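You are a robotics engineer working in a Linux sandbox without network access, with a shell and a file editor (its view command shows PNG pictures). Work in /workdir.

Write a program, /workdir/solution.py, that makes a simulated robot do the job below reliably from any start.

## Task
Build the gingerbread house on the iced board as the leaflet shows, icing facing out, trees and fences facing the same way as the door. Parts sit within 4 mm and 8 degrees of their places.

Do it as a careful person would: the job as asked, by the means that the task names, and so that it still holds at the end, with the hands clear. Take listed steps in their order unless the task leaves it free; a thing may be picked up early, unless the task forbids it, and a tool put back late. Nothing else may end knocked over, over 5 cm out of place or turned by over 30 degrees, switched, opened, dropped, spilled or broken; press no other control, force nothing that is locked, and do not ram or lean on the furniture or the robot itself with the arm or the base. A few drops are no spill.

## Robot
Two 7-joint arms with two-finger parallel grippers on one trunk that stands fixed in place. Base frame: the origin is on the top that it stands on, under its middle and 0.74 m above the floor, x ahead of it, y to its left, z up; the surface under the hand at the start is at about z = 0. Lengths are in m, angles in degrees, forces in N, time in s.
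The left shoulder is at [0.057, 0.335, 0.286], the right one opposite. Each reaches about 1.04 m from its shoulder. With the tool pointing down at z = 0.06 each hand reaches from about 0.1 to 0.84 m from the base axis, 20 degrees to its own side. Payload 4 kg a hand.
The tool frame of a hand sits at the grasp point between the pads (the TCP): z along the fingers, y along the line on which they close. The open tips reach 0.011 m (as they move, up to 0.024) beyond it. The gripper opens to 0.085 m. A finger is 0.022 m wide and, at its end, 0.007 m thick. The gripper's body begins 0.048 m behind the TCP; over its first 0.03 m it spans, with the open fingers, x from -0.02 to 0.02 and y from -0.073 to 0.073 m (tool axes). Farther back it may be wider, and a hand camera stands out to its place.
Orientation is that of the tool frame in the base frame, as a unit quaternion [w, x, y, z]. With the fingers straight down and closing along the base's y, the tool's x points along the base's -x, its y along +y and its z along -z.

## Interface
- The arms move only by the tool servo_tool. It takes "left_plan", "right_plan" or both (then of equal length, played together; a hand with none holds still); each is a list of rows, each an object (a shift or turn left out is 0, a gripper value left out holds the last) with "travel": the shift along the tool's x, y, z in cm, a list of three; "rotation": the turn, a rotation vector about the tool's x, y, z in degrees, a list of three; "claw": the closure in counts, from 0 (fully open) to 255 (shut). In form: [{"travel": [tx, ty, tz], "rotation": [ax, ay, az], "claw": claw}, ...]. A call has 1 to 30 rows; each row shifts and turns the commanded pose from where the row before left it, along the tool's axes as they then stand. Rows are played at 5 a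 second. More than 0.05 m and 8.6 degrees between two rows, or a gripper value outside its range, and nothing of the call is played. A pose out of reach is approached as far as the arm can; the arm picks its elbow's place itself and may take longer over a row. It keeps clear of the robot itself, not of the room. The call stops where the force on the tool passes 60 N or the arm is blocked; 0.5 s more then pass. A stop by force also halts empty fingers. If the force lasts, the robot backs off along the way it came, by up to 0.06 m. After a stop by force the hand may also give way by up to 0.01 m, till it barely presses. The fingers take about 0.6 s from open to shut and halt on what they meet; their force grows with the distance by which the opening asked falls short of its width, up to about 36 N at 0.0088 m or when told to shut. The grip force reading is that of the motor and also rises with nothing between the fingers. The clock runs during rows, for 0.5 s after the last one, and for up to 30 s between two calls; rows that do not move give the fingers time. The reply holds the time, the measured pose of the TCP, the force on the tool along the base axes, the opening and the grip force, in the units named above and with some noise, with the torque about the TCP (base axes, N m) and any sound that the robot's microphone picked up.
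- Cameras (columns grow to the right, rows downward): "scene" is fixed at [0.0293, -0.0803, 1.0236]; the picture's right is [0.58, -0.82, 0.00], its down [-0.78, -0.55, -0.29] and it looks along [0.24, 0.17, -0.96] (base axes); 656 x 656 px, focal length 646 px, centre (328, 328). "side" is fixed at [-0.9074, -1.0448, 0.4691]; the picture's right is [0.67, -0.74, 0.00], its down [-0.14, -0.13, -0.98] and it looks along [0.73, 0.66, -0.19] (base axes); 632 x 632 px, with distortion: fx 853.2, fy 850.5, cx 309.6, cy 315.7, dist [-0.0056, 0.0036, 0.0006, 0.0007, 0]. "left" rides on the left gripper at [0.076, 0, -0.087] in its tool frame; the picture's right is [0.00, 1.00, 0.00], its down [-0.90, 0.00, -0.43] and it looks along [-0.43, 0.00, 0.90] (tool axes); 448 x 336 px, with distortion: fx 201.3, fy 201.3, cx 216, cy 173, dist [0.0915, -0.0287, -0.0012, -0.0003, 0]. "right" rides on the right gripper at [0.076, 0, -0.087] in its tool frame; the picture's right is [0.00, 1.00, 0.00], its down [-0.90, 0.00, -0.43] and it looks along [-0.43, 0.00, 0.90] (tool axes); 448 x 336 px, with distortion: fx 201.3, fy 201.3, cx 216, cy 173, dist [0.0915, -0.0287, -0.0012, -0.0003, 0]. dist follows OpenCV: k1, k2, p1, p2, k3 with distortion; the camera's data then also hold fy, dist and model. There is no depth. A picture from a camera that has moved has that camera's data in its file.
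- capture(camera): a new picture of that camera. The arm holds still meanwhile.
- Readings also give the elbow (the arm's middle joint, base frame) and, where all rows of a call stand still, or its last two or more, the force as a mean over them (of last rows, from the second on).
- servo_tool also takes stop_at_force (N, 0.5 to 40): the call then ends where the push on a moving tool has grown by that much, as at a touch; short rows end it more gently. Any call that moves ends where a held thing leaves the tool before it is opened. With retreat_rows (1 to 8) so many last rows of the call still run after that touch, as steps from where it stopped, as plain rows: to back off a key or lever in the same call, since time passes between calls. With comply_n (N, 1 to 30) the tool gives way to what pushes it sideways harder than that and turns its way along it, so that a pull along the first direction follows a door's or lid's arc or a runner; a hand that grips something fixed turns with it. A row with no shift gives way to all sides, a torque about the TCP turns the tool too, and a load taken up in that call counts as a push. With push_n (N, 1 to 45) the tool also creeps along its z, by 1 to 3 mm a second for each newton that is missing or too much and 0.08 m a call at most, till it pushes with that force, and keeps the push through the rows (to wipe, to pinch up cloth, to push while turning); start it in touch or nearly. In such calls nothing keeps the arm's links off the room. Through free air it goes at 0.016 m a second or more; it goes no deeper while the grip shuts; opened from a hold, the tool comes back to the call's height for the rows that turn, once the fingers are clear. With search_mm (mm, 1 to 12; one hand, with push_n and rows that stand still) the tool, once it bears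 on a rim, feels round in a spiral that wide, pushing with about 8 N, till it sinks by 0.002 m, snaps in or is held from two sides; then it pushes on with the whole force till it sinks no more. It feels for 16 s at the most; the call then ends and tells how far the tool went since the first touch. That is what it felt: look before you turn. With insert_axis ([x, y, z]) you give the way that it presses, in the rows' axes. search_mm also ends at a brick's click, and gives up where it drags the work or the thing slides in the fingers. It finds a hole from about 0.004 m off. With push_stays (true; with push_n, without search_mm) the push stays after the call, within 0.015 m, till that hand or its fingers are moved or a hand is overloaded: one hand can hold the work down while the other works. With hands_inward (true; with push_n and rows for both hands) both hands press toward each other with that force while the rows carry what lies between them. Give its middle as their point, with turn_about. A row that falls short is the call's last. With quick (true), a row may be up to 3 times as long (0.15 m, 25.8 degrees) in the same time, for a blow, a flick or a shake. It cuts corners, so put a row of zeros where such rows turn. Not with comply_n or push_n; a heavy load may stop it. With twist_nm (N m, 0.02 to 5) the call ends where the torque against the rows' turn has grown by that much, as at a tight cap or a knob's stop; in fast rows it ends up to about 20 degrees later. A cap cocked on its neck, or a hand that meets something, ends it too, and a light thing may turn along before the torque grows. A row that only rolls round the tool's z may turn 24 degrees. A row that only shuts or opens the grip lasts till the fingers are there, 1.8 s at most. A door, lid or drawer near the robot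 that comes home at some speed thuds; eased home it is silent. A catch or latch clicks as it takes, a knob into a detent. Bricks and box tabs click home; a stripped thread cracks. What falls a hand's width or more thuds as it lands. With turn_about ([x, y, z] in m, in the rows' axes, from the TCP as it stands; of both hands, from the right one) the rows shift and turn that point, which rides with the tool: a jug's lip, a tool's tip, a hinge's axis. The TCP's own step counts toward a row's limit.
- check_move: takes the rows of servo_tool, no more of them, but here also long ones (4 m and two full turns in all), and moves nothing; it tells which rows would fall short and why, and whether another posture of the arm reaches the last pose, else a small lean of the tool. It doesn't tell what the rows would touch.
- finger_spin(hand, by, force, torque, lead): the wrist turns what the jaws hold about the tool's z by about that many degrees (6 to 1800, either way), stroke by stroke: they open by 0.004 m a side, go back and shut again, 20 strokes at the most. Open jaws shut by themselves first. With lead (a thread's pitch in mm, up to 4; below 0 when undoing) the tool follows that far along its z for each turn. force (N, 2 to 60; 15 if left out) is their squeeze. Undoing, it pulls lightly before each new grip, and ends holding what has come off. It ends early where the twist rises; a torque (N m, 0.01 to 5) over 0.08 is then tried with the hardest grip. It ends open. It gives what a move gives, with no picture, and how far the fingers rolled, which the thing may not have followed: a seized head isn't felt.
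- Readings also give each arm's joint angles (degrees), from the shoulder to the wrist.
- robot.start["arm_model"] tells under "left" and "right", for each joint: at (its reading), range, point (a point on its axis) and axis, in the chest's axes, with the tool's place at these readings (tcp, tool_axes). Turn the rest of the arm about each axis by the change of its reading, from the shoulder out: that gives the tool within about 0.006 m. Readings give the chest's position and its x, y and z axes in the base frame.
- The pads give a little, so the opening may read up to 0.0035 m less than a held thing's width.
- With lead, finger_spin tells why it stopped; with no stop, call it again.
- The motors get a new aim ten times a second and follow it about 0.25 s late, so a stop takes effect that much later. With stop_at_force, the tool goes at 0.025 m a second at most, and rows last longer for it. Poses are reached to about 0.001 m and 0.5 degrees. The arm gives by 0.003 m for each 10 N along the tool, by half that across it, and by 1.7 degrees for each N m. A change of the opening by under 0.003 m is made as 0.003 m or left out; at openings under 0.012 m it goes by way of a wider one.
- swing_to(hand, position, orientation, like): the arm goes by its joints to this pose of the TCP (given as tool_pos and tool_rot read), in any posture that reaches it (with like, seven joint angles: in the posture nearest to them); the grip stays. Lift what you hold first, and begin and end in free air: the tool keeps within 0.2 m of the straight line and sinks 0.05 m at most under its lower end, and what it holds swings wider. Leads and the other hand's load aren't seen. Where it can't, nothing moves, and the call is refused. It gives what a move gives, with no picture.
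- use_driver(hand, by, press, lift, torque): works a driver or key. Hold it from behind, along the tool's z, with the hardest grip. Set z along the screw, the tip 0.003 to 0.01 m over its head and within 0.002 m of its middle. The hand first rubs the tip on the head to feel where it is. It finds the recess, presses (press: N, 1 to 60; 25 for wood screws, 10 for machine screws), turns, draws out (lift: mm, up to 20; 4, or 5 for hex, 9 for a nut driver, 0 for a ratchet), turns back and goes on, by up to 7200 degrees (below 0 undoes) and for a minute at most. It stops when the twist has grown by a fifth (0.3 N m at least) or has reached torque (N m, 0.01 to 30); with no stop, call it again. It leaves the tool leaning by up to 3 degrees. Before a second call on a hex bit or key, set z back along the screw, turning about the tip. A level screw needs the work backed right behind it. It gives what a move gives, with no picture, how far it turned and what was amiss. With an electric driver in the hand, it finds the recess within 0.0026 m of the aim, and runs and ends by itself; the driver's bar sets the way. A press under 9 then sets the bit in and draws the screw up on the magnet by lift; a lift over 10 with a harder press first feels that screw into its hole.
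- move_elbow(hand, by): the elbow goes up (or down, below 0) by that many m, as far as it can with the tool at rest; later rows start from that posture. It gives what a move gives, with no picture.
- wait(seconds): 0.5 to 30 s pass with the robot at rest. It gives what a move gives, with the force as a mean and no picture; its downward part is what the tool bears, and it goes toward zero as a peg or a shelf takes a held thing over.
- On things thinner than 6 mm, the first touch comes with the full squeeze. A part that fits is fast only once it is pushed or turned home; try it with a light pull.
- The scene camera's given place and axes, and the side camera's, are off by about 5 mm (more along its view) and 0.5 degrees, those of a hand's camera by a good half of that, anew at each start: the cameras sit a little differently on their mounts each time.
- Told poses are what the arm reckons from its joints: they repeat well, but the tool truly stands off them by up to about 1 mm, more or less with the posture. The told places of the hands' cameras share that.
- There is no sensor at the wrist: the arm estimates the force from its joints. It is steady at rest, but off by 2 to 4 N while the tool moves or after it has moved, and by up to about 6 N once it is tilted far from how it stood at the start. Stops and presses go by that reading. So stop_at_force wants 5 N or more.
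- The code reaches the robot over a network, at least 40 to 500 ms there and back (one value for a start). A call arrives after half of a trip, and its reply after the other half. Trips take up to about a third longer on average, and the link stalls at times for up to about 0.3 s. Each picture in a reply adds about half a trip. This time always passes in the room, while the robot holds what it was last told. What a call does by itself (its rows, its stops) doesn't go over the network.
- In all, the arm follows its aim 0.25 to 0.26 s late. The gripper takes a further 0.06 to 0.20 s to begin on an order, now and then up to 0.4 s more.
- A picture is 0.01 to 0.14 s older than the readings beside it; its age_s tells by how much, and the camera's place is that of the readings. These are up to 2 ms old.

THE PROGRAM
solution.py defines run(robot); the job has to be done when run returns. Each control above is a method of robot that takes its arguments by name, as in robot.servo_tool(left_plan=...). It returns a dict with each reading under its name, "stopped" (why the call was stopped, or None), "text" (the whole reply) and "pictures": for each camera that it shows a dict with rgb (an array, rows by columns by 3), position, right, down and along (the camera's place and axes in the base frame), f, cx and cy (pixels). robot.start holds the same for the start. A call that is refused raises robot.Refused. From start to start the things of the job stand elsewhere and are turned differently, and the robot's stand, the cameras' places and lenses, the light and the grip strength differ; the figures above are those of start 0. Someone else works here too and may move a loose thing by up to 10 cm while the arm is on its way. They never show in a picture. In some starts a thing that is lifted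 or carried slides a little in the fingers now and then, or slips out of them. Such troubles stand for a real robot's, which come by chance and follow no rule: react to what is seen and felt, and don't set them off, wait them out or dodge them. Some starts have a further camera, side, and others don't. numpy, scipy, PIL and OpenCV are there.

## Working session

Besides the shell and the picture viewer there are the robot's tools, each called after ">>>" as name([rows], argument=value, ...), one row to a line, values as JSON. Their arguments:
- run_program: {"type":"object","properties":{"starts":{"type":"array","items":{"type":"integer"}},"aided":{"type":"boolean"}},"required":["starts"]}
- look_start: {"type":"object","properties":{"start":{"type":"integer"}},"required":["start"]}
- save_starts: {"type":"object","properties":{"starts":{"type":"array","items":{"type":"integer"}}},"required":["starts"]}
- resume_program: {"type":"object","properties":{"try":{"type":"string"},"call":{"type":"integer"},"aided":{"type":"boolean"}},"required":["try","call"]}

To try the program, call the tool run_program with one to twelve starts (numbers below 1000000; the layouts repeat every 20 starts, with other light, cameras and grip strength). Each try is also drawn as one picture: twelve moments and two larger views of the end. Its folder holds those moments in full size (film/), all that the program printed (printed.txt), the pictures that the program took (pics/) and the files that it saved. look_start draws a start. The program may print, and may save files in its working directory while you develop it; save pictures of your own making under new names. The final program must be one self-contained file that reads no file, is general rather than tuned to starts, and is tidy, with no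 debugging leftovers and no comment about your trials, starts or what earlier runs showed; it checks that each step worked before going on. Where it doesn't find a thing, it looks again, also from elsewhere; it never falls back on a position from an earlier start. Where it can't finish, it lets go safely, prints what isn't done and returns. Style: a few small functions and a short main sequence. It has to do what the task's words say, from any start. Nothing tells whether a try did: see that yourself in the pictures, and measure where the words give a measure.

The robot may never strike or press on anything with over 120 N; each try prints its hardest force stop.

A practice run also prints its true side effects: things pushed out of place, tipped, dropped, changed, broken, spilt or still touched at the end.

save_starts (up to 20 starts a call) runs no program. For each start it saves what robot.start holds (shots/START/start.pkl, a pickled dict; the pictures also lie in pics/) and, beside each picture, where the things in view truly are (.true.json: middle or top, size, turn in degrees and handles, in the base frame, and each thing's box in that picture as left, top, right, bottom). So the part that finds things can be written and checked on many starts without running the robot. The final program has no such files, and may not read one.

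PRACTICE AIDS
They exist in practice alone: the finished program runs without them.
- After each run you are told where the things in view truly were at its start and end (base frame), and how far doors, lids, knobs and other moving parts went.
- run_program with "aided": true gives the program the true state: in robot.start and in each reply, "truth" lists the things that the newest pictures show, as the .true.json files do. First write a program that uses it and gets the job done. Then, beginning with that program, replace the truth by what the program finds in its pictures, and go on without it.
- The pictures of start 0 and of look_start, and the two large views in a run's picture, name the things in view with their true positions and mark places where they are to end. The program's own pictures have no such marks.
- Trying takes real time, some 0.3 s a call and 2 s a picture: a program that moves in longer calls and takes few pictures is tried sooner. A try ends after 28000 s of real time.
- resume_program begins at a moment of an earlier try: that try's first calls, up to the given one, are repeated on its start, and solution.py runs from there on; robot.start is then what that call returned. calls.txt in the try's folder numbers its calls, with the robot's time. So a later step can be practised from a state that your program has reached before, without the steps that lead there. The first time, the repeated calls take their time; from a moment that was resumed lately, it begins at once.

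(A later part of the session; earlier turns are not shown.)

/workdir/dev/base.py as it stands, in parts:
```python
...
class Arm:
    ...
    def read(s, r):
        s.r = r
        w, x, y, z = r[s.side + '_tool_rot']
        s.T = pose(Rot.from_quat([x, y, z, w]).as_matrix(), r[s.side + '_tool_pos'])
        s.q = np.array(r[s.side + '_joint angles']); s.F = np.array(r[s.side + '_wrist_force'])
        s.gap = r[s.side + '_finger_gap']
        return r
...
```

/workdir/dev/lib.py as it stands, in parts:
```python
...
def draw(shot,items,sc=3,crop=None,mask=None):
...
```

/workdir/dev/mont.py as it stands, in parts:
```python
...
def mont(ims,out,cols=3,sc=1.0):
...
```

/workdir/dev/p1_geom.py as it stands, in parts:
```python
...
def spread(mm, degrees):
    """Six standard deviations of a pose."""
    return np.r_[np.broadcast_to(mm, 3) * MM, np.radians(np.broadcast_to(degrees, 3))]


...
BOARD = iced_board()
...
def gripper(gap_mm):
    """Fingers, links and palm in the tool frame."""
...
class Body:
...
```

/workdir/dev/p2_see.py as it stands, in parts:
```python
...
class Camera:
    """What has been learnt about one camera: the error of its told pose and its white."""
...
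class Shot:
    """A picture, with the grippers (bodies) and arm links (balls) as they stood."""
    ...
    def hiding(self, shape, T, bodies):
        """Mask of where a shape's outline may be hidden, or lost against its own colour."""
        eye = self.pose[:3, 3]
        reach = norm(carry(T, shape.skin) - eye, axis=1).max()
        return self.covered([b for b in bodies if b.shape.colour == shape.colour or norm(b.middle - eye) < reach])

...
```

>>> run_program(starts=[0,5], aided=true)

```text
start 0: the program ran to its end; ended at 156 s after 86 calls; force stops 0; side effects: none; picture: runs/011_start0/film.png
truly, at the start (base frame, m): iced board middle [0.346, 0.009, 0.009], turned -93.0 degrees; door gable middle [0.467, 0.25, 0.059], turned -86.0 degrees; window gable middle [0.458, 0.39, 0.059], turned -86.0 degrees; gingerbread wall middle [0.399, 0.386, 0.038], turned -86.0 degrees; biscuit tree middle [0.42, -0.17, 0.041], turned -115.0 degrees; biscuit fence middle [0.353, -0.169, 0.025], turned -115.0 degrees; gingerbread wall middle [0.407, 0.246, 0.038], turned -86.0 degrees; biscuit tree middle [0.387, -0.238, 0.041], turned -115.0 degrees; biscuit fence middle [0.311, -0.26, 0.025], turned -115.0 degrees; red lollipop middle [0.184, -0.1, 0.008], turned 176.0 degrees; roof slab middle [0.218, 0.361, 0.012], turned -126.0 degrees; roof slab middle [0.193, 0.206, 0.012], turned -164.0 degrees; biscuit chimney middle [0.487, -0.165, 0.019], turned -147.0 degrees; gingerbread leaflet middle [0.629, 0.02, 0.133], turned -90.0 degrees; biscuit rack middle [0.433, 0.318, 0.009], turned -86.0 degrees; biscuit rack middle [0.359, -0.227, 0.009], turned -115.0 degrees
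truly, at the end (base frame, m): iced board middle [0.346, 0.009, 0.009], turned -93.0 degrees; door gable middle [0.336, 0.007, 0.065], turned -92.0 degrees; window gable middle [0.458, 0.39, 0.059], turned -86.0 degrees; gingerbread wall middle [0.399, 0.386, 0.038], turned -86.0 degrees; biscuit tree middle [0.42, -0.17, 0.041], turned -115.0 degrees; biscuit fence middle [0.353, -0.169, 0.025], turned -115.0 degrees; gingerbread wall middle [0.407, 0.246, 0.038], turned -86.0 degrees; biscuit tree middle [0.387, -0.238, 0.041], turned -115.0 degrees; biscuit fence middle [0.311, -0.26, 0.025], turned -115.0 degrees; red lollipop middle [0.184, -0.1, 0.008], turned 176.0 degrees; roof slab middle [0.218, 0.361, 0.012], turned -126.0 degrees; roof slab middle [0.193, 0.206, 0.012], turned -164.0 degrees; biscuit chimney middle [0.487, -0.165, 0.019], turned -147.0 degrees; biscuit rack middle [0.359, -0.227, 0.009], turned -115.0 degrees; gingerbread leaflet middle [0.629, 0.02, 0.133], turned -90.0 degrees; chilled dough log middle [0.415, -0.4, 0.04], turned -90.0 degrees
 143 #61 p20   watch True doubt 0.42 best 0.29 [ 0.1  -0.17  0.17]
 143 #63 p22   board [ 0.3  0.2 -0. ] ypr [0. 0. 0.] 0.82
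 143 #63 p22   regard gable [0.2 0.1 1.7] ypr [-0.   0.7 -0. ] 0.81 err [-0.5 -0.5  0.7] tilt 0
 143 #63 p22     at [-0.8 -0.5 41. ] ypr [ 0.   0.6 -0.3] F [0.8, 0.0, -1.7] grip 3.7
 145 #66 p24   board [-0.   0.1  0. ] ypr [-0.  0.  0.] 0.77
 145 #66 p24   regard gable [ 0.1 -0.3 -0.6] ypr [ 0.1 -0.2 -0.5] 0.81 err [ 0.3 -1.1  0.9] tilt 1
 145 #66 p24     at [-0.7 -0.9 17.2] ypr [ 0.1  0.1 -0.5] F [-1.5, -0.2, -1.9] grip 3.4
 148 #70 p24     [poised] [-0.7 -0.1 -0.3] ypr [-0.1 -0.1 -0.2] F=[-1.1, -0.8, -1.5] gap=6.9 grip=3.7
 149 #71 p24     [in] [-0.3  0.1 -0.6] ypr [-0.1 -0.1 -0.2] F=[0.3, 0.0, 0.8] gap=6.9 grip=4.1
 149 #73 p26   board [-0.1 -0.1 -0. ] ypr [0. 0. 0.] 0.73
 149 #73 p26   regard gable [ 4.3 -0.5  0.4] ypr [ 0.1 -3.4 -0.3] 0.83 err [ 0.4 -1.2  0.4] tilt 4
 149 #73 p26     at [ 4.8 -0.3  8.8] ypr [ 0.2 -3.5 -0.1] F [0.3, 0.0, 0.8] grip 4.1
 151 #74 p26     [seated] [-0.7  0.1 -2.4] ypr [-0.1 -0.2 -0.3] F=[-0.7, 0.5, 3.5] gap=6.9 grip=4.1
 151 #76 p28   board [ 0.1  0.  -0. ] ypr [-0.  0.  0.] 0.61
 151 #76 p28   regard gable [ 4.  -1.1  3.4] ypr [-0.2 -3.8 -0.7] 0.80 err [-0.1  0.1 -0.1] tilt 9
 151 #76 p28     at [ 8.9 -1.3  5.6] ypr [-0.  -7.4 -0.7] F [-0.7, 0.5, 3.5] grip 4.1
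 152 #77 p28     [seated] [-0.5  0.2 -2. ] ypr [-0.1 -0.2 -0.3] F=[-0.1, -0.3, 3.7] gap=6.9 grip=4.1
 152 #79 p30   board [-0.2 -0.1 -0. ] ypr [0. 0. 0.] 0.60
 152 #79 p30   regard gable [-2.1 -1.4  2.9] ypr [-0.6 -0.  -0.6] 0.72 err [-0.7  1.8 -3.3] tilt 9
 152 #79 p30     at [ 6.4 -2.5  2.5] ypr [-0.6 -7.5 -1.2] F [-0.1, -0.3, 3.7] grip 4.1
 153 #80 p30     [seated] [-0.8  0.1 -1.9] ypr [-0.1 -0.2 -0.3] F=[0.4, 0.2, 4.2] gap=6.9 grip=3.5
 153 #82 p32   board [ 0.1  0.  -0. ] ypr [-0.  0.  0.] 0.68
 153 #82 p32   regard gable [-1.6 -0.5  3.8] ypr [-0.5  1.6 -0.1] 0.71 err [-1.1  2.2 -2. ] tilt 9
 153 #82 p32     at [ 4.5 -3.   3.6] ypr [-1.1 -5.9 -1.3] F [0.4, 0.2, 4.2] grip 3.5
 156 #86 p34   board [ 0. -0. -0.] ypr [0. 0. 0.] 0.64
 156 #86 p34   regard gable [3.4 2.1 1.2] ypr [ 1.  -1.8  1.1] 0.87 err [-0.1  0.5 -0.7] tilt 9
 156 #86 p34   PLACED door gable 4.8 mm 7.7 deg
door gable: the door gable does not sit in its place
the door gable does not sit in its place
 156 #86 p34 cpu 19
Not done: door gable, window gable, left wall, right wall, left roof slab, right roof slab, chimney, left tree, right tree, lollipop, left fence, right fence

start 5: the program ran to its end; ended at 244 s after 123 calls; force stops 0; side effects: none; picture: runs/011_start5/film.png
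truly, at the start (base frame, m): iced board middle [0.365, -0.03, 0.009], turned -90.0 degrees; door gable middle [0.462, 0.175, 0.059], turned -92.0 degrees; window gable middle [0.467, 0.315, 0.059], turned -92.0 degrees; gingerbread wall middle [0.407, 0.317, 0.038], turned -92.0 degrees; biscuit tree middle [0.34, -0.177, 0.041], turned -59.0 degrees; biscuit fence middle [0.303, -0.232, 0.025], turned -59.0 degrees; gingerbread wall middle [0.402, 0.177, 0.038], turned -92.0 degrees; biscuit tree middle [0.379, -0.242, 0.041], turned -59.0 degrees; biscuit fence middle [0.355, -0.318, 0.025], turned -59.0 degrees; red lollipop middle [0.488, -0.24, 0.008], turned -14.0 degrees; roof slab middle [0.142, 0.198, 0.012], turned 145.0 degrees; roof slab middle [0.284, 0.14, 0.012], turned -91.0 degrees; biscuit chimney middle [0.196, -0.148, 0.019], turned -137.0 degrees; biscuit rack middle [0.435, 0.246, 0.009], turned -92.0 degrees; gingerbread leaflet middle [0.629, -0.03, 0.133], turned -90.0 degrees; biscuit rack middle [0.354, -0.26, 0.009], turned -59.0 degrees
truly, at the end (base frame, m): iced board middle [0.365, -0.03, 0.009], turned -90.0 degrees; door gable middle [0.355, -0.031, 0.059], turned -90.0 degrees; window gable middle [0.445, -0.033, 0.065], turned 90.0 degrees; gingerbread wall middle [0.407, 0.317, 0.038], turned -92.0 degrees; biscuit tree middle [0.34, -0.177, 0.041], turned -59.0 degrees; biscuit fence middle [0.303, -0.232, 0.025], turned -59.0 degrees; gingerbread wall middle [0.402, 0.177, 0.038], turned -92.0 degrees; biscuit tree middle [0.379, -0.242, 0.041], turned -59.0 degrees; biscuit fence middle [0.355, -0.318, 0.025], turned -59.0 degrees; red lollipop middle [0.488, -0.24, 0.008], turned -14.0 degrees; roof slab middle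 [0.142, 0.198, 0.012], turned 145.0 degrees; roof slab middle [0.284, 0.14, 0.012], turned -91.0 degrees; biscuit chimney middle [0.196, -0.148, 0.019], turned -137.0 degrees; gingerbread leaflet middle [0.629, -0.03, 0.133], turned -90.0 degrees; biscuit rack middle [0.354, -0.26, 0.009], turned -59.0 degrees; chilled dough log middle [0.415, -0.45, 0.04], turned -90.0 degrees
ip 6.2
 232 #107 p36     [poised] [0.3 0.4 0.2] ypr [-0.1  0.2  0. ] F=[-1.9, -1.2, 0.0] gap=6.6 grip=6.0
 233 #108 p36     [in] [-0.2  0.  -1.8] ypr [-0.1  0.2  0. ] F=[-0.8, 0.5, 3.3] gap=6.6 grip=6.1
 233 #110 p38   board [-0.2 -0.1  0. ] ypr [0. 0. 0.] 0.99
 233 #110 p38   regard gable [-1.4  0.1 -0.7] ypr [-0.   1.4  0.4] 0.81 err [-0.3  0.4 -1.4] tilt 2
 233 #110 p38     at [-2.1 -0.2  9.7] ypr [0.1 1.5 0.4] F [-0.8, 0.5, 3.3] grip 6.1
 236 #111 p38   !! left stopped in row 4 (left hand): the force on the tool changed by as much as was asked; the commanded pose now lies on the row's line, as far along as the tool got []
 236 #111 p38     [seated] [0. 0. 0.] ypr [0. 0. 0.] F=[-1.4, -1.2, 0.0] gap=6.6 grip=5.9
 236 #113 p40   board [0.1 0.  0. ] ypr [0. 0. 0.] 0.99
 236 #113 p40   regard gable [-8.4  0.   1.8] ypr [ 0.2  7.  -0.3] 0.81 err [ 0.3 -0.1 -1.8] tilt 9
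 236 #113 p40     at [-10.8   0.1   5.8] ypr [0.2 8.5 0.2] F [-1.4, -1.2, 0.0] grip 5.9
 238 #114 p40   !! left stopped in row 2 (left hand): the force on the tool changed by as much as was asked; the commanded pose now lies on the row's line, as far along as the tool got []
 238 #114 p40     [seated] [0. 0. 0.] ypr [-0.  0.  0.] F=[-1.7, -1.7, -0.1] gap=6.6 grip=5.9
 238 #116 p42   board [-0.1  0.1  0. ] ypr [0. 0. 0.] 0.99
 238 #116 p42   regard gable [-0.9 -0.3  0.4] ypr [-0.1  0.3 -0.1] 0.84 err [ 0.2 -0.4 -1.7] tilt 9
 238 #116 p42     at [-11.5  -0.8   6. ] ypr [0.2 8.8 0.1] F [-1.7, -1.7, -0.1] grip 5.9
 240 #117 p42   !! left stopped in row 2 (left hand): the force on the tool changed by as much as was asked; the commanded pose now lies on the row's line, as far along as the tool got []
 240 #117 p42     [seated] [0. 0. 0.] ypr [ 0.  0. -0.] F=[-1.6, -1.1, 0.1] gap=6.6 grip=5.9
 240 #119 p44   board [0.  0.1 0. ] ypr [-0.  0.  0.] 0.99
 240 #119 p44   regard gable [0.5 0.4 0.6] ypr [ 0.1 -0.3  0.5] 0.77 err [-0.2 -0.2 -1.4] tilt 9
 240 #119 p44     at [-11.1   0.1   6.2] ypr [0.1 8.6 0.5] F [-1.6, -1.1, 0.1] grip 5.9
 243 #123 p46   board [0.1 0.1 0. ] ypr [-0.  0.  0.] 1.00
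 243 #123 p46   regard gable [ 0.   0.2 -0.8] ypr [-0.2  0.1 -0.3] 0.80 err [ 0.3 -0.1 -2.2] tilt 9
 243 #123 p46   PLACED window gable 5.7 mm 8.7 deg
window gable: the window gable does not sit in its place
the window gable does not sit in its place
 243 #123 p46 cpu 24
Not done: window gable, left wall, right wall, left roof slab, right roof slab, chimney, left tree, right tree, lollipop, left fence, right fence
```

```bash
cd /workdir/runs; head -42 011_start0/printed.txt | cut -c1-210; echo; sed -n '17,62p' 011_start5/printed.txt | cut -c1-170
```

```text
  14 #8 p4 board [334.5   2.2  30.7] ypr [-92.3  -0.3   0.2] 1.0
  14 #8 p4 leaflet [522.2  13.2  10.8] ypr [0.4 0.1 0.1] 0.9805825242718447
  86 #42 p18 board [345.4   7.1  19.8] ypr [-92.7  -0.1  -0. ] 0.6346620450606586 6 8
  86 #42 p18 board [346.4   8.1  19.3] ypr [-92.5  -0.1  -0. ] ['[ 7.  -7.1 14.5] ypr [ 0.2 -0.3  0.1]', '[1.1 2.3 3.1] ypr [-0.1  0.2 -0.1]', '[1.3 1.  0.1] ypr [-0.3 -0.1  0.2]']
  86 #42 p18   found gable [467.1 249.1   6. ] ypr [-86.5   0.1  -0.2] 0.82 err [ 0.3 -1.  -0.7] tilt 0
  86 #42 p18   found gable [458.9 389.    6. ] ypr [93.5  0.   0.1] 0.81 err [ 0.9 -1.  -0.6] tilt 0
  86 #42 p18   found roof slab [218.8 360.4   0.3] ypr [-36.6   0.1  -0.1] 0.81 err [ 0.8 -0.6  0.2] tilt 0
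  86 #42 p18   found roof slab [193.  205.3   0.4] ypr [-73.7   0.    0. ] 0.79 err [ 0.  -0.8  0.4] tilt 0
  86 #42 p18   found wall [407.5 245.5   6.1] ypr [-87.   -0.1  -0. ] 0.94 err [ 0.5 -0.5  0.1] tilt 0
  86 #42 p18   found wall [398.9 385.6   5.8] ypr [-86.5  -0.1  -0. ] 0.92 err [-0.1 -0.4 -0.2] tilt 0
  86 #42 p18   found fence [ 353.9 -171.2    6.6] ypr [-115.   -0.    0.] 0.93 err [ 0.9 -2.2  0.6] tilt 0
  86 #42 p18   found fence [ 311.  -261.7    6.4] ypr [64.6 -0.  -0. ] 0.84 err [-0.  -1.7  0.4] tilt 0
  86 #42 p18   found tree [ 419.6 -170.3    5.9] ypr [66.3 -0.1  0. ] 0.83 err [-0.4 -0.4 -0.3] tilt 0
  86 #42 p18   found tree [ 387.3 -239.2    5.8] ypr [66.  -0.  -0.1] 0.83 err [ 0.2 -1.2 -0.4] tilt 0
  86 #42 p18   found chimney [ 487.5 -166.1    0.1] ypr [-150.2   -0.1   -0. ] 0.73 err [ 0.6 -1.1  0.3] tilt 0
  86 #42 p18   found lollipop [ 181.3 -134.7    4. ] ypr [79.8 82.  -5.6] 0.94 err [-0.1 -1.3  0.7] tilt 82
  86 #42 p18 STEP door gable
 106 #46 p19   refit gable [-0.1 -0.9  0. ] ypr [ 0.4 -0.  -0. ] 0.99 err [-0.7 -0.9 -0.6] tilt 0
 106 #46 p19   face True icing 0.31 red 1.00 seen 0.86
 106 #46 p19   plan left cost 0.3 tilt 0 [ 0.   0.  94.9] ypr [-180.    0. -180.] [  11.   25.   -0.  106.   -0.   49. -105.] [  49.   27.   -0.  105.   -0.   48. -137.]
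 123 #51 p20   refit gable [-0.9 -0.  -0.1] ypr [-0.1  0.  -0.1] 0.90 err [-0.7 -0.  -0.7] tilt 0
 126 #52 p20     [around] [ 0.1 -0.2  0.1] ypr [0.1 0.2 0.1] F=[2.1, -0.2, -0.9] gap=22.8 grip=0.0
 127 #53 p20     [shut] [ 0.1 -0.1 -0.1] ypr [0.1 0.1 0. ] F=[2.4, -0.3, -0.6] gap=6.9 grip=3.7
 129 #54 p20     [lifted] [0.8 0.  0.1] ypr [0.1 0.1 0. ] F=[0.4, -1.1, -1.0] gap=6.9 grip=3.3
 135 #57 p20     [entry] [0.8 0.2 0.7] ypr [-0.1 -0.1  0.3] F=[0.8, 0.0, -1.7] gap=6.9 grip=3.7
 143 #61 p20   watch True doubt 0.42 best 0.29 [ 0.1  -0.17  0.17]
 143 #63 p22   board [ 0.3  0.2 -0. ] ypr [0. 0. 0.] 0.82
 143 #63 p22   regard gable [0.2 0.1 1.7] ypr [-0.   0.7 -0. ] 0.81 err [-0.5 -0.5  0.7] tilt 0
 143 #63 p22     at [-0.8 -0.5 41. ] ypr [ 0.   0.6 -0.3] F [0.8, 0.0, -1.7] grip 3.7
 145 #66 p24   board [-0.   0.1  0. ] ypr [-0.  0.  0.] 0.77
 145 #66 p24   regard gable [ 0.1 -0.3 -0.6] ypr [ 0.1 -0.2 -0.5] 0.81 err [ 0.3 -1.1  0.9] tilt 1
 145 #66 p24     at [-0.7 -0.9 17.2] ypr [ 0.1  0.1 -0.5] F [-1.5, -0.2, -1.9] grip 3.4
 148 #70 p24     [poised] [-0.7 -0.1 -0.3] ypr [-0.1 -0.1 -0.2] F=[-1.1, -0.8, -1.5] gap=6.9 grip=3.7
 149 #71 p24     [in] [-0.3  0.1 -0.6] ypr [-0.1 -0.1 -0.2] F=[0.3, 0.0, 0.8] gap=6.9 grip=4.1
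 149 #73 p26   board [-0.1 -0.1 -0. ] ypr [0. 0. 0.] 0.73
 149 #73 p26   regard gable [ 4.3 -0.5  0.4] ypr [ 0.1 -3.4 -0.3] 0.83 err [ 0.4 -1.2  0.4] tilt 4
 149 #73 p26     at [ 4.8 -0.3  8.8] ypr [ 0.2 -3.5 -0.1] F [0.3, 0.0, 0.8] grip 4.1
 151 #74 p26     [seated] [-0.7  0.1 -2.4] ypr [-0.1 -0.2 -0.3] F=[-0.7, 0.5, 3.5] gap=6.9 grip=4.1
 151 #76 p28   board [ 0.1  0.  -0. ] ypr [-0.  0.  0.] 0.61
 151 #76 p28   regard gable [ 4.  -1.1  3.4] ypr [-0.2 -3.8 -0.7] 0.80 err [-0.1  0.1 -0.1] tilt 9
 151 #76 p28     at [ 8.9 -1.3  5.6] ypr [-0.  -7.4 -0.7] F [-0.7, 0.5, 3.5] grip 4.1
 152 #77 p28     [seated] [-0.5  0.2 -2. ] ypr [-0.1 -0.2 -0.3] F=[-0.1, -0.3, 3.7] gap=6.9 grip=4.1

 108 #44 p18 STEP door gable
 129 #48 p19   refit gable [ 1.  -1.1  0.1] ypr [-0.  0.  0.] 0.98 err [ 1.3  0.6 -1.1] tilt 0
 129 #48 p19   face False icing 0.32 red 0.98 seen 0.86
 129 #48 p19   plan left cost 0.5 tilt 0 [-0.   0.  94.9] ypr [  0.   0. 180.] [ 21.  27.   0. 103.  -0.  50.  71.] [51. 31.  0. 97. -0. 51. 40.]
 139 #53 p20   refit gable [ 1.6 -0.3 -0.1] ypr [ 0. -0.  0.] 0.79 err [ 0.9 -1.  -1.2] tilt 0
 142 #54 p20     [around] [-0.4  0.5  0.5] ypr [ 0.2 -0.  -0.2] F=[-1.4, 0.1, 1.6] gap=23.8 grip=0.1
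 143 #55 p20     [shut] [-0.4  0.4  0.3] ypr [ 0.1 -0.  -0.2] F=[-1.1, 0.0, 1.8] gap=7.0 grip=5.6
 145 #56 p20     [lifted] [ 0.1 -0.2  0.4] ypr [ 0.1 -0.  -0.2] F=[-0.4, -1.2, 0.3] gap=7.0 grip=5.7
 151 #59 p20     [entry] [ 0.   0.3 -0.4] ypr [-0.1 -0.2  0.1] F=[-1.9, 0.6, -0.7] gap=6.6 grip=5.5
 161 #63 p20   watch True doubt 0.43 best 0.31 [ 0.18 -0.15  0.12]
 161 #65 p22   board [ 0.2 -0.1 -0. ] ypr [0. 0. 0.] 1.00
 161 #65 p22   regard gable [-1.5  0.1 -0.4] ypr [0.  0.7 0.2] 0.87 err [-0.3  0.4 -1.2] tilt 0
 161 #65 p22     at [-1.9  0.  39.9] ypr [0.2 0.8 0.2] F [-1.9, 0.6, -0.7] grip 5.5
 164 #68 p24   board [ 0.1 -0.   0. ] ypr [0. 0. 0.] 0.99
 164 #68 p24   regard gable [ 0.3 -0.5 -0.2] ypr [ 0.1 -0.  -0.1] 0.81 err [-0.4  0.1 -1.5] tilt 0
 164 #68 p24     at [ 0.  -0.4 17.6] ypr [ 0.1 -0.  -0.1] F [-1.7, -1.8, 1.2] grip 5.8
 165 #69 p24     [poised] [0.  0.3 0. ] ypr [-0.1  0.  -0.1] F=[-0.5, -0.3, 0.8] gap=6.6 grip=6.3
 167 #70 p24     [in] [-0.1 -0.2  0.1] ypr [-0.1  0.  -0.1] F=[0.2, -1.2, 1.0] gap=6.6 grip=5.8
 167 #72 p26   board [-0.1 -0.  -0. ] ypr [0. 0. 0.] 0.98
 167 #72 p26   regard gable [ 0.4  0.1 -0.2] ypr [-0.1 -0.3  0.1] 0.85 err [ 0.1  0.  -1.4] tilt 0
 167 #72 p26     at [0.5 0.2 7.8] ypr [ 0.1 -0.4  0. ] F [0.2, -1.2, 1.0] grip 5.8
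 169 #73 p26     [seated] [ 0.2 -0.3  0.6] ypr [-0.1  0.  -0.1] F=[-1.7, -0.8, 0.5] gap=6.6 grip=5.9
 169 #75 p28   board [0.1 0.  0. ] ypr [0. 0. 0.] 0.99
 169 #75 p28   regard gable [-0.1  0.   0. ] ypr [ 0.  -0.1 -0.1] 0.88 err [-0.7 -0.1 -1.5] tilt 0
 169 #75 p28     at [ 0.7  0.3 -0.3] ypr [ 0.1 -0.5 -0.1] F [-1.7, -0.8, 0.5] grip 5.9
 172 #79 p30   board [ 0. -0.  0.] ypr [-0.  0.  0.] 0.99
 172 #79 p30   regard gable [ 0.  -0.1 -0.8] ypr [-0.1  0.4  0.4] 0.94 err [-0.1  0.5 -2.2] tilt 0
 172 #79 p30   PLACED door gable 1.2 mm 0.3 deg
 172 #79 p30 STEP window gable
 188 #86 p31   refit gable [ 0.3 -0.4 -0. ] ypr [ 0.2  0.1 -0. ] 1.00 err [-0.1 -0.5 -1.2] tilt 0
 188 #86 p31   face False icing 0.33 red 0.00 seen 0.86
 188 #86 p31   plan left cost 0.9 tilt 0 [ 0.   0.  94.9] ypr [180.   0. 180.] [  2.  24.  -0. 107.  -0.  48. -90.] [43. 38.  0. 84. -0. 58. 47.]
 202 #89 p32   refit gable [-1.  -0.  -0.1] ypr [-0.  0.  0.] 0.92 err [-0.1  0.4 -1.3] tilt 0
 205 #90 p32     [around] [-0.4 -0.2  0.6] ypr [ 0.2 -0.2 -0.1] F=[-0.6, -0.6, 1.3] gap=23.8 grip=0.1
 206 #91 p32     [shut] [-0.4 -0.2  0.5] ypr [ 0.2 -0.1 -0.2] F=[-0.5, -0.8, 1.5] gap=7.0 grip=5.9
 208 #92 p32     [lifted] [-0.2 -0.1 -0. ] ypr [ 0.2  0.  -0.2] F=[-0.5, -0.7, 1.3] gap=7.0 grip=5.6
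 219 #95 p32     [entry] [ 0.7 -0.   0.2] ypr [ 0.  -0.1  0.1] F=[-1.1, -0.6, 0.3] gap=6.6 grip=5.9
 225 #98 p32   watch True doubt 0.54 best 0.30 [ 0.13 -0.23  0.18]
 225 #100 p34   board [0.  0.4 0. ] ypr [0. 0. 0.] 1.00
 225 #100 p34   regard gable [ 1.1 -0.4  0.4] ypr [ 0.1  0.1 -0.3] 0.85 err [ 0.1  0.7 -0.8] tilt 0
 225 #100 p34     at [ 0.6 -0.1 40.3] ypr [ 0.1 -0.1 -0.3] F [-1.1, -0.6, 0.3] grip 5.9
 228 #103 p36   board [ 0.2 -0.   0. ] ypr [-0.  0.  0.] 1.00
 228 #103 p36   regard gable [ 0.4 -0.1  0.3] ypr [ 0.1 -1.1 -0.2] 0.83 err [ 0.3  0.7 -0.4] tilt 0
 228 #103 p36     at [ 1.  -0.  17.7] ypr [ 0.1 -1.3 -0. ] F [-1.5, -1.3, 0.6] grip 6.2
 232 #107 p36     [poised] [0.3 0.4 0.2] ypr [-0.1  0.2  0. ] F=[-1.9, -1.2, 0.0] gap=6.6 grip=6.0
 233 #108 p36     [in] [-0.2  0.  -1.8] ypr [-0.1  0.2  0. ] F=[-0.8, 0.5, 3.3] gap=6.6 grip=6.1
```

```bash
cd /workdir/dev; cat >> lib.py <<'EOF'
exec(open('/workdir/dev/p4_site.py').read())
def say(*a): print(*a)
def unbody(b): return Body(gripper(b[0]) if isinstance(b[0],int) else globals()[b[0]],b[1])
def load(run):
    D=pickle.load(open(glob.glob(f'/workdir/runs/{run}/log.pkl')[0],'rb')); cams={}
    for k,(m,w) in D['cams'].items(): cams[k]=Camera(spread(3,.4)); cams[k].mount,cams[k].white=m,w
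    S=[]
    for d in D['shots']:
        P=d['told']; s=Shot(dict(right=P[:3,0],down=P[:3,1],along=P[:3,2],position=P[:3,3],rgb=cv2.imdecode(d['png'],1),f=d['focal'][0],fy=d['focal'][1],cx=d['centre'][0],cy=d['centre'][1],dist=d['dist']),cams[d['tag']],[unbody(b) for b in d['hands']],d['balls'])
        s.room=[unbody(b) for b in d['room']]; s.tag=d['tag']; S.append(s)
    for f in D['fits']:
        for k,n in zip(f['shots'],f['nudges']): S[k].nudge=n
        f['part']=globals()[f['part']]; f['pieces']=[unbody(b) for b in f['pieces']]; f['S']=[S[k] for k in f['shots']]
    return D,S
def fitpics(f,sc=4,crop=300,mask=True):
    return [draw(s,[(f['part'],f['pose']),(BOARD,f['board'])],sc,crop,s.hiding(f['part'],f['pose'],f['pieces']) if mask else None) for s in f['S']]
EOF
cat > vf.py <<'EOF'
exec(open('/workdir/dev/lib.py').read())
ims=[]
for a in sys.argv[1:]:
    run,ps=a.split(':'); D,S=load(run)
    for p in ps.split(','):
        f=[f for f in D['fits'] if f['shots'][-1]==int(p)-1][0]; ims+=fitpics(f,4,260)
mont(ims,'/workdir/v/a.png',4 if len(ims)>4 else 2,1 if len(ims)>4 else 1.3)
EOF
python vf.py 011_start0:24,26 011_start5:36,38
```

```text
(no output)
```

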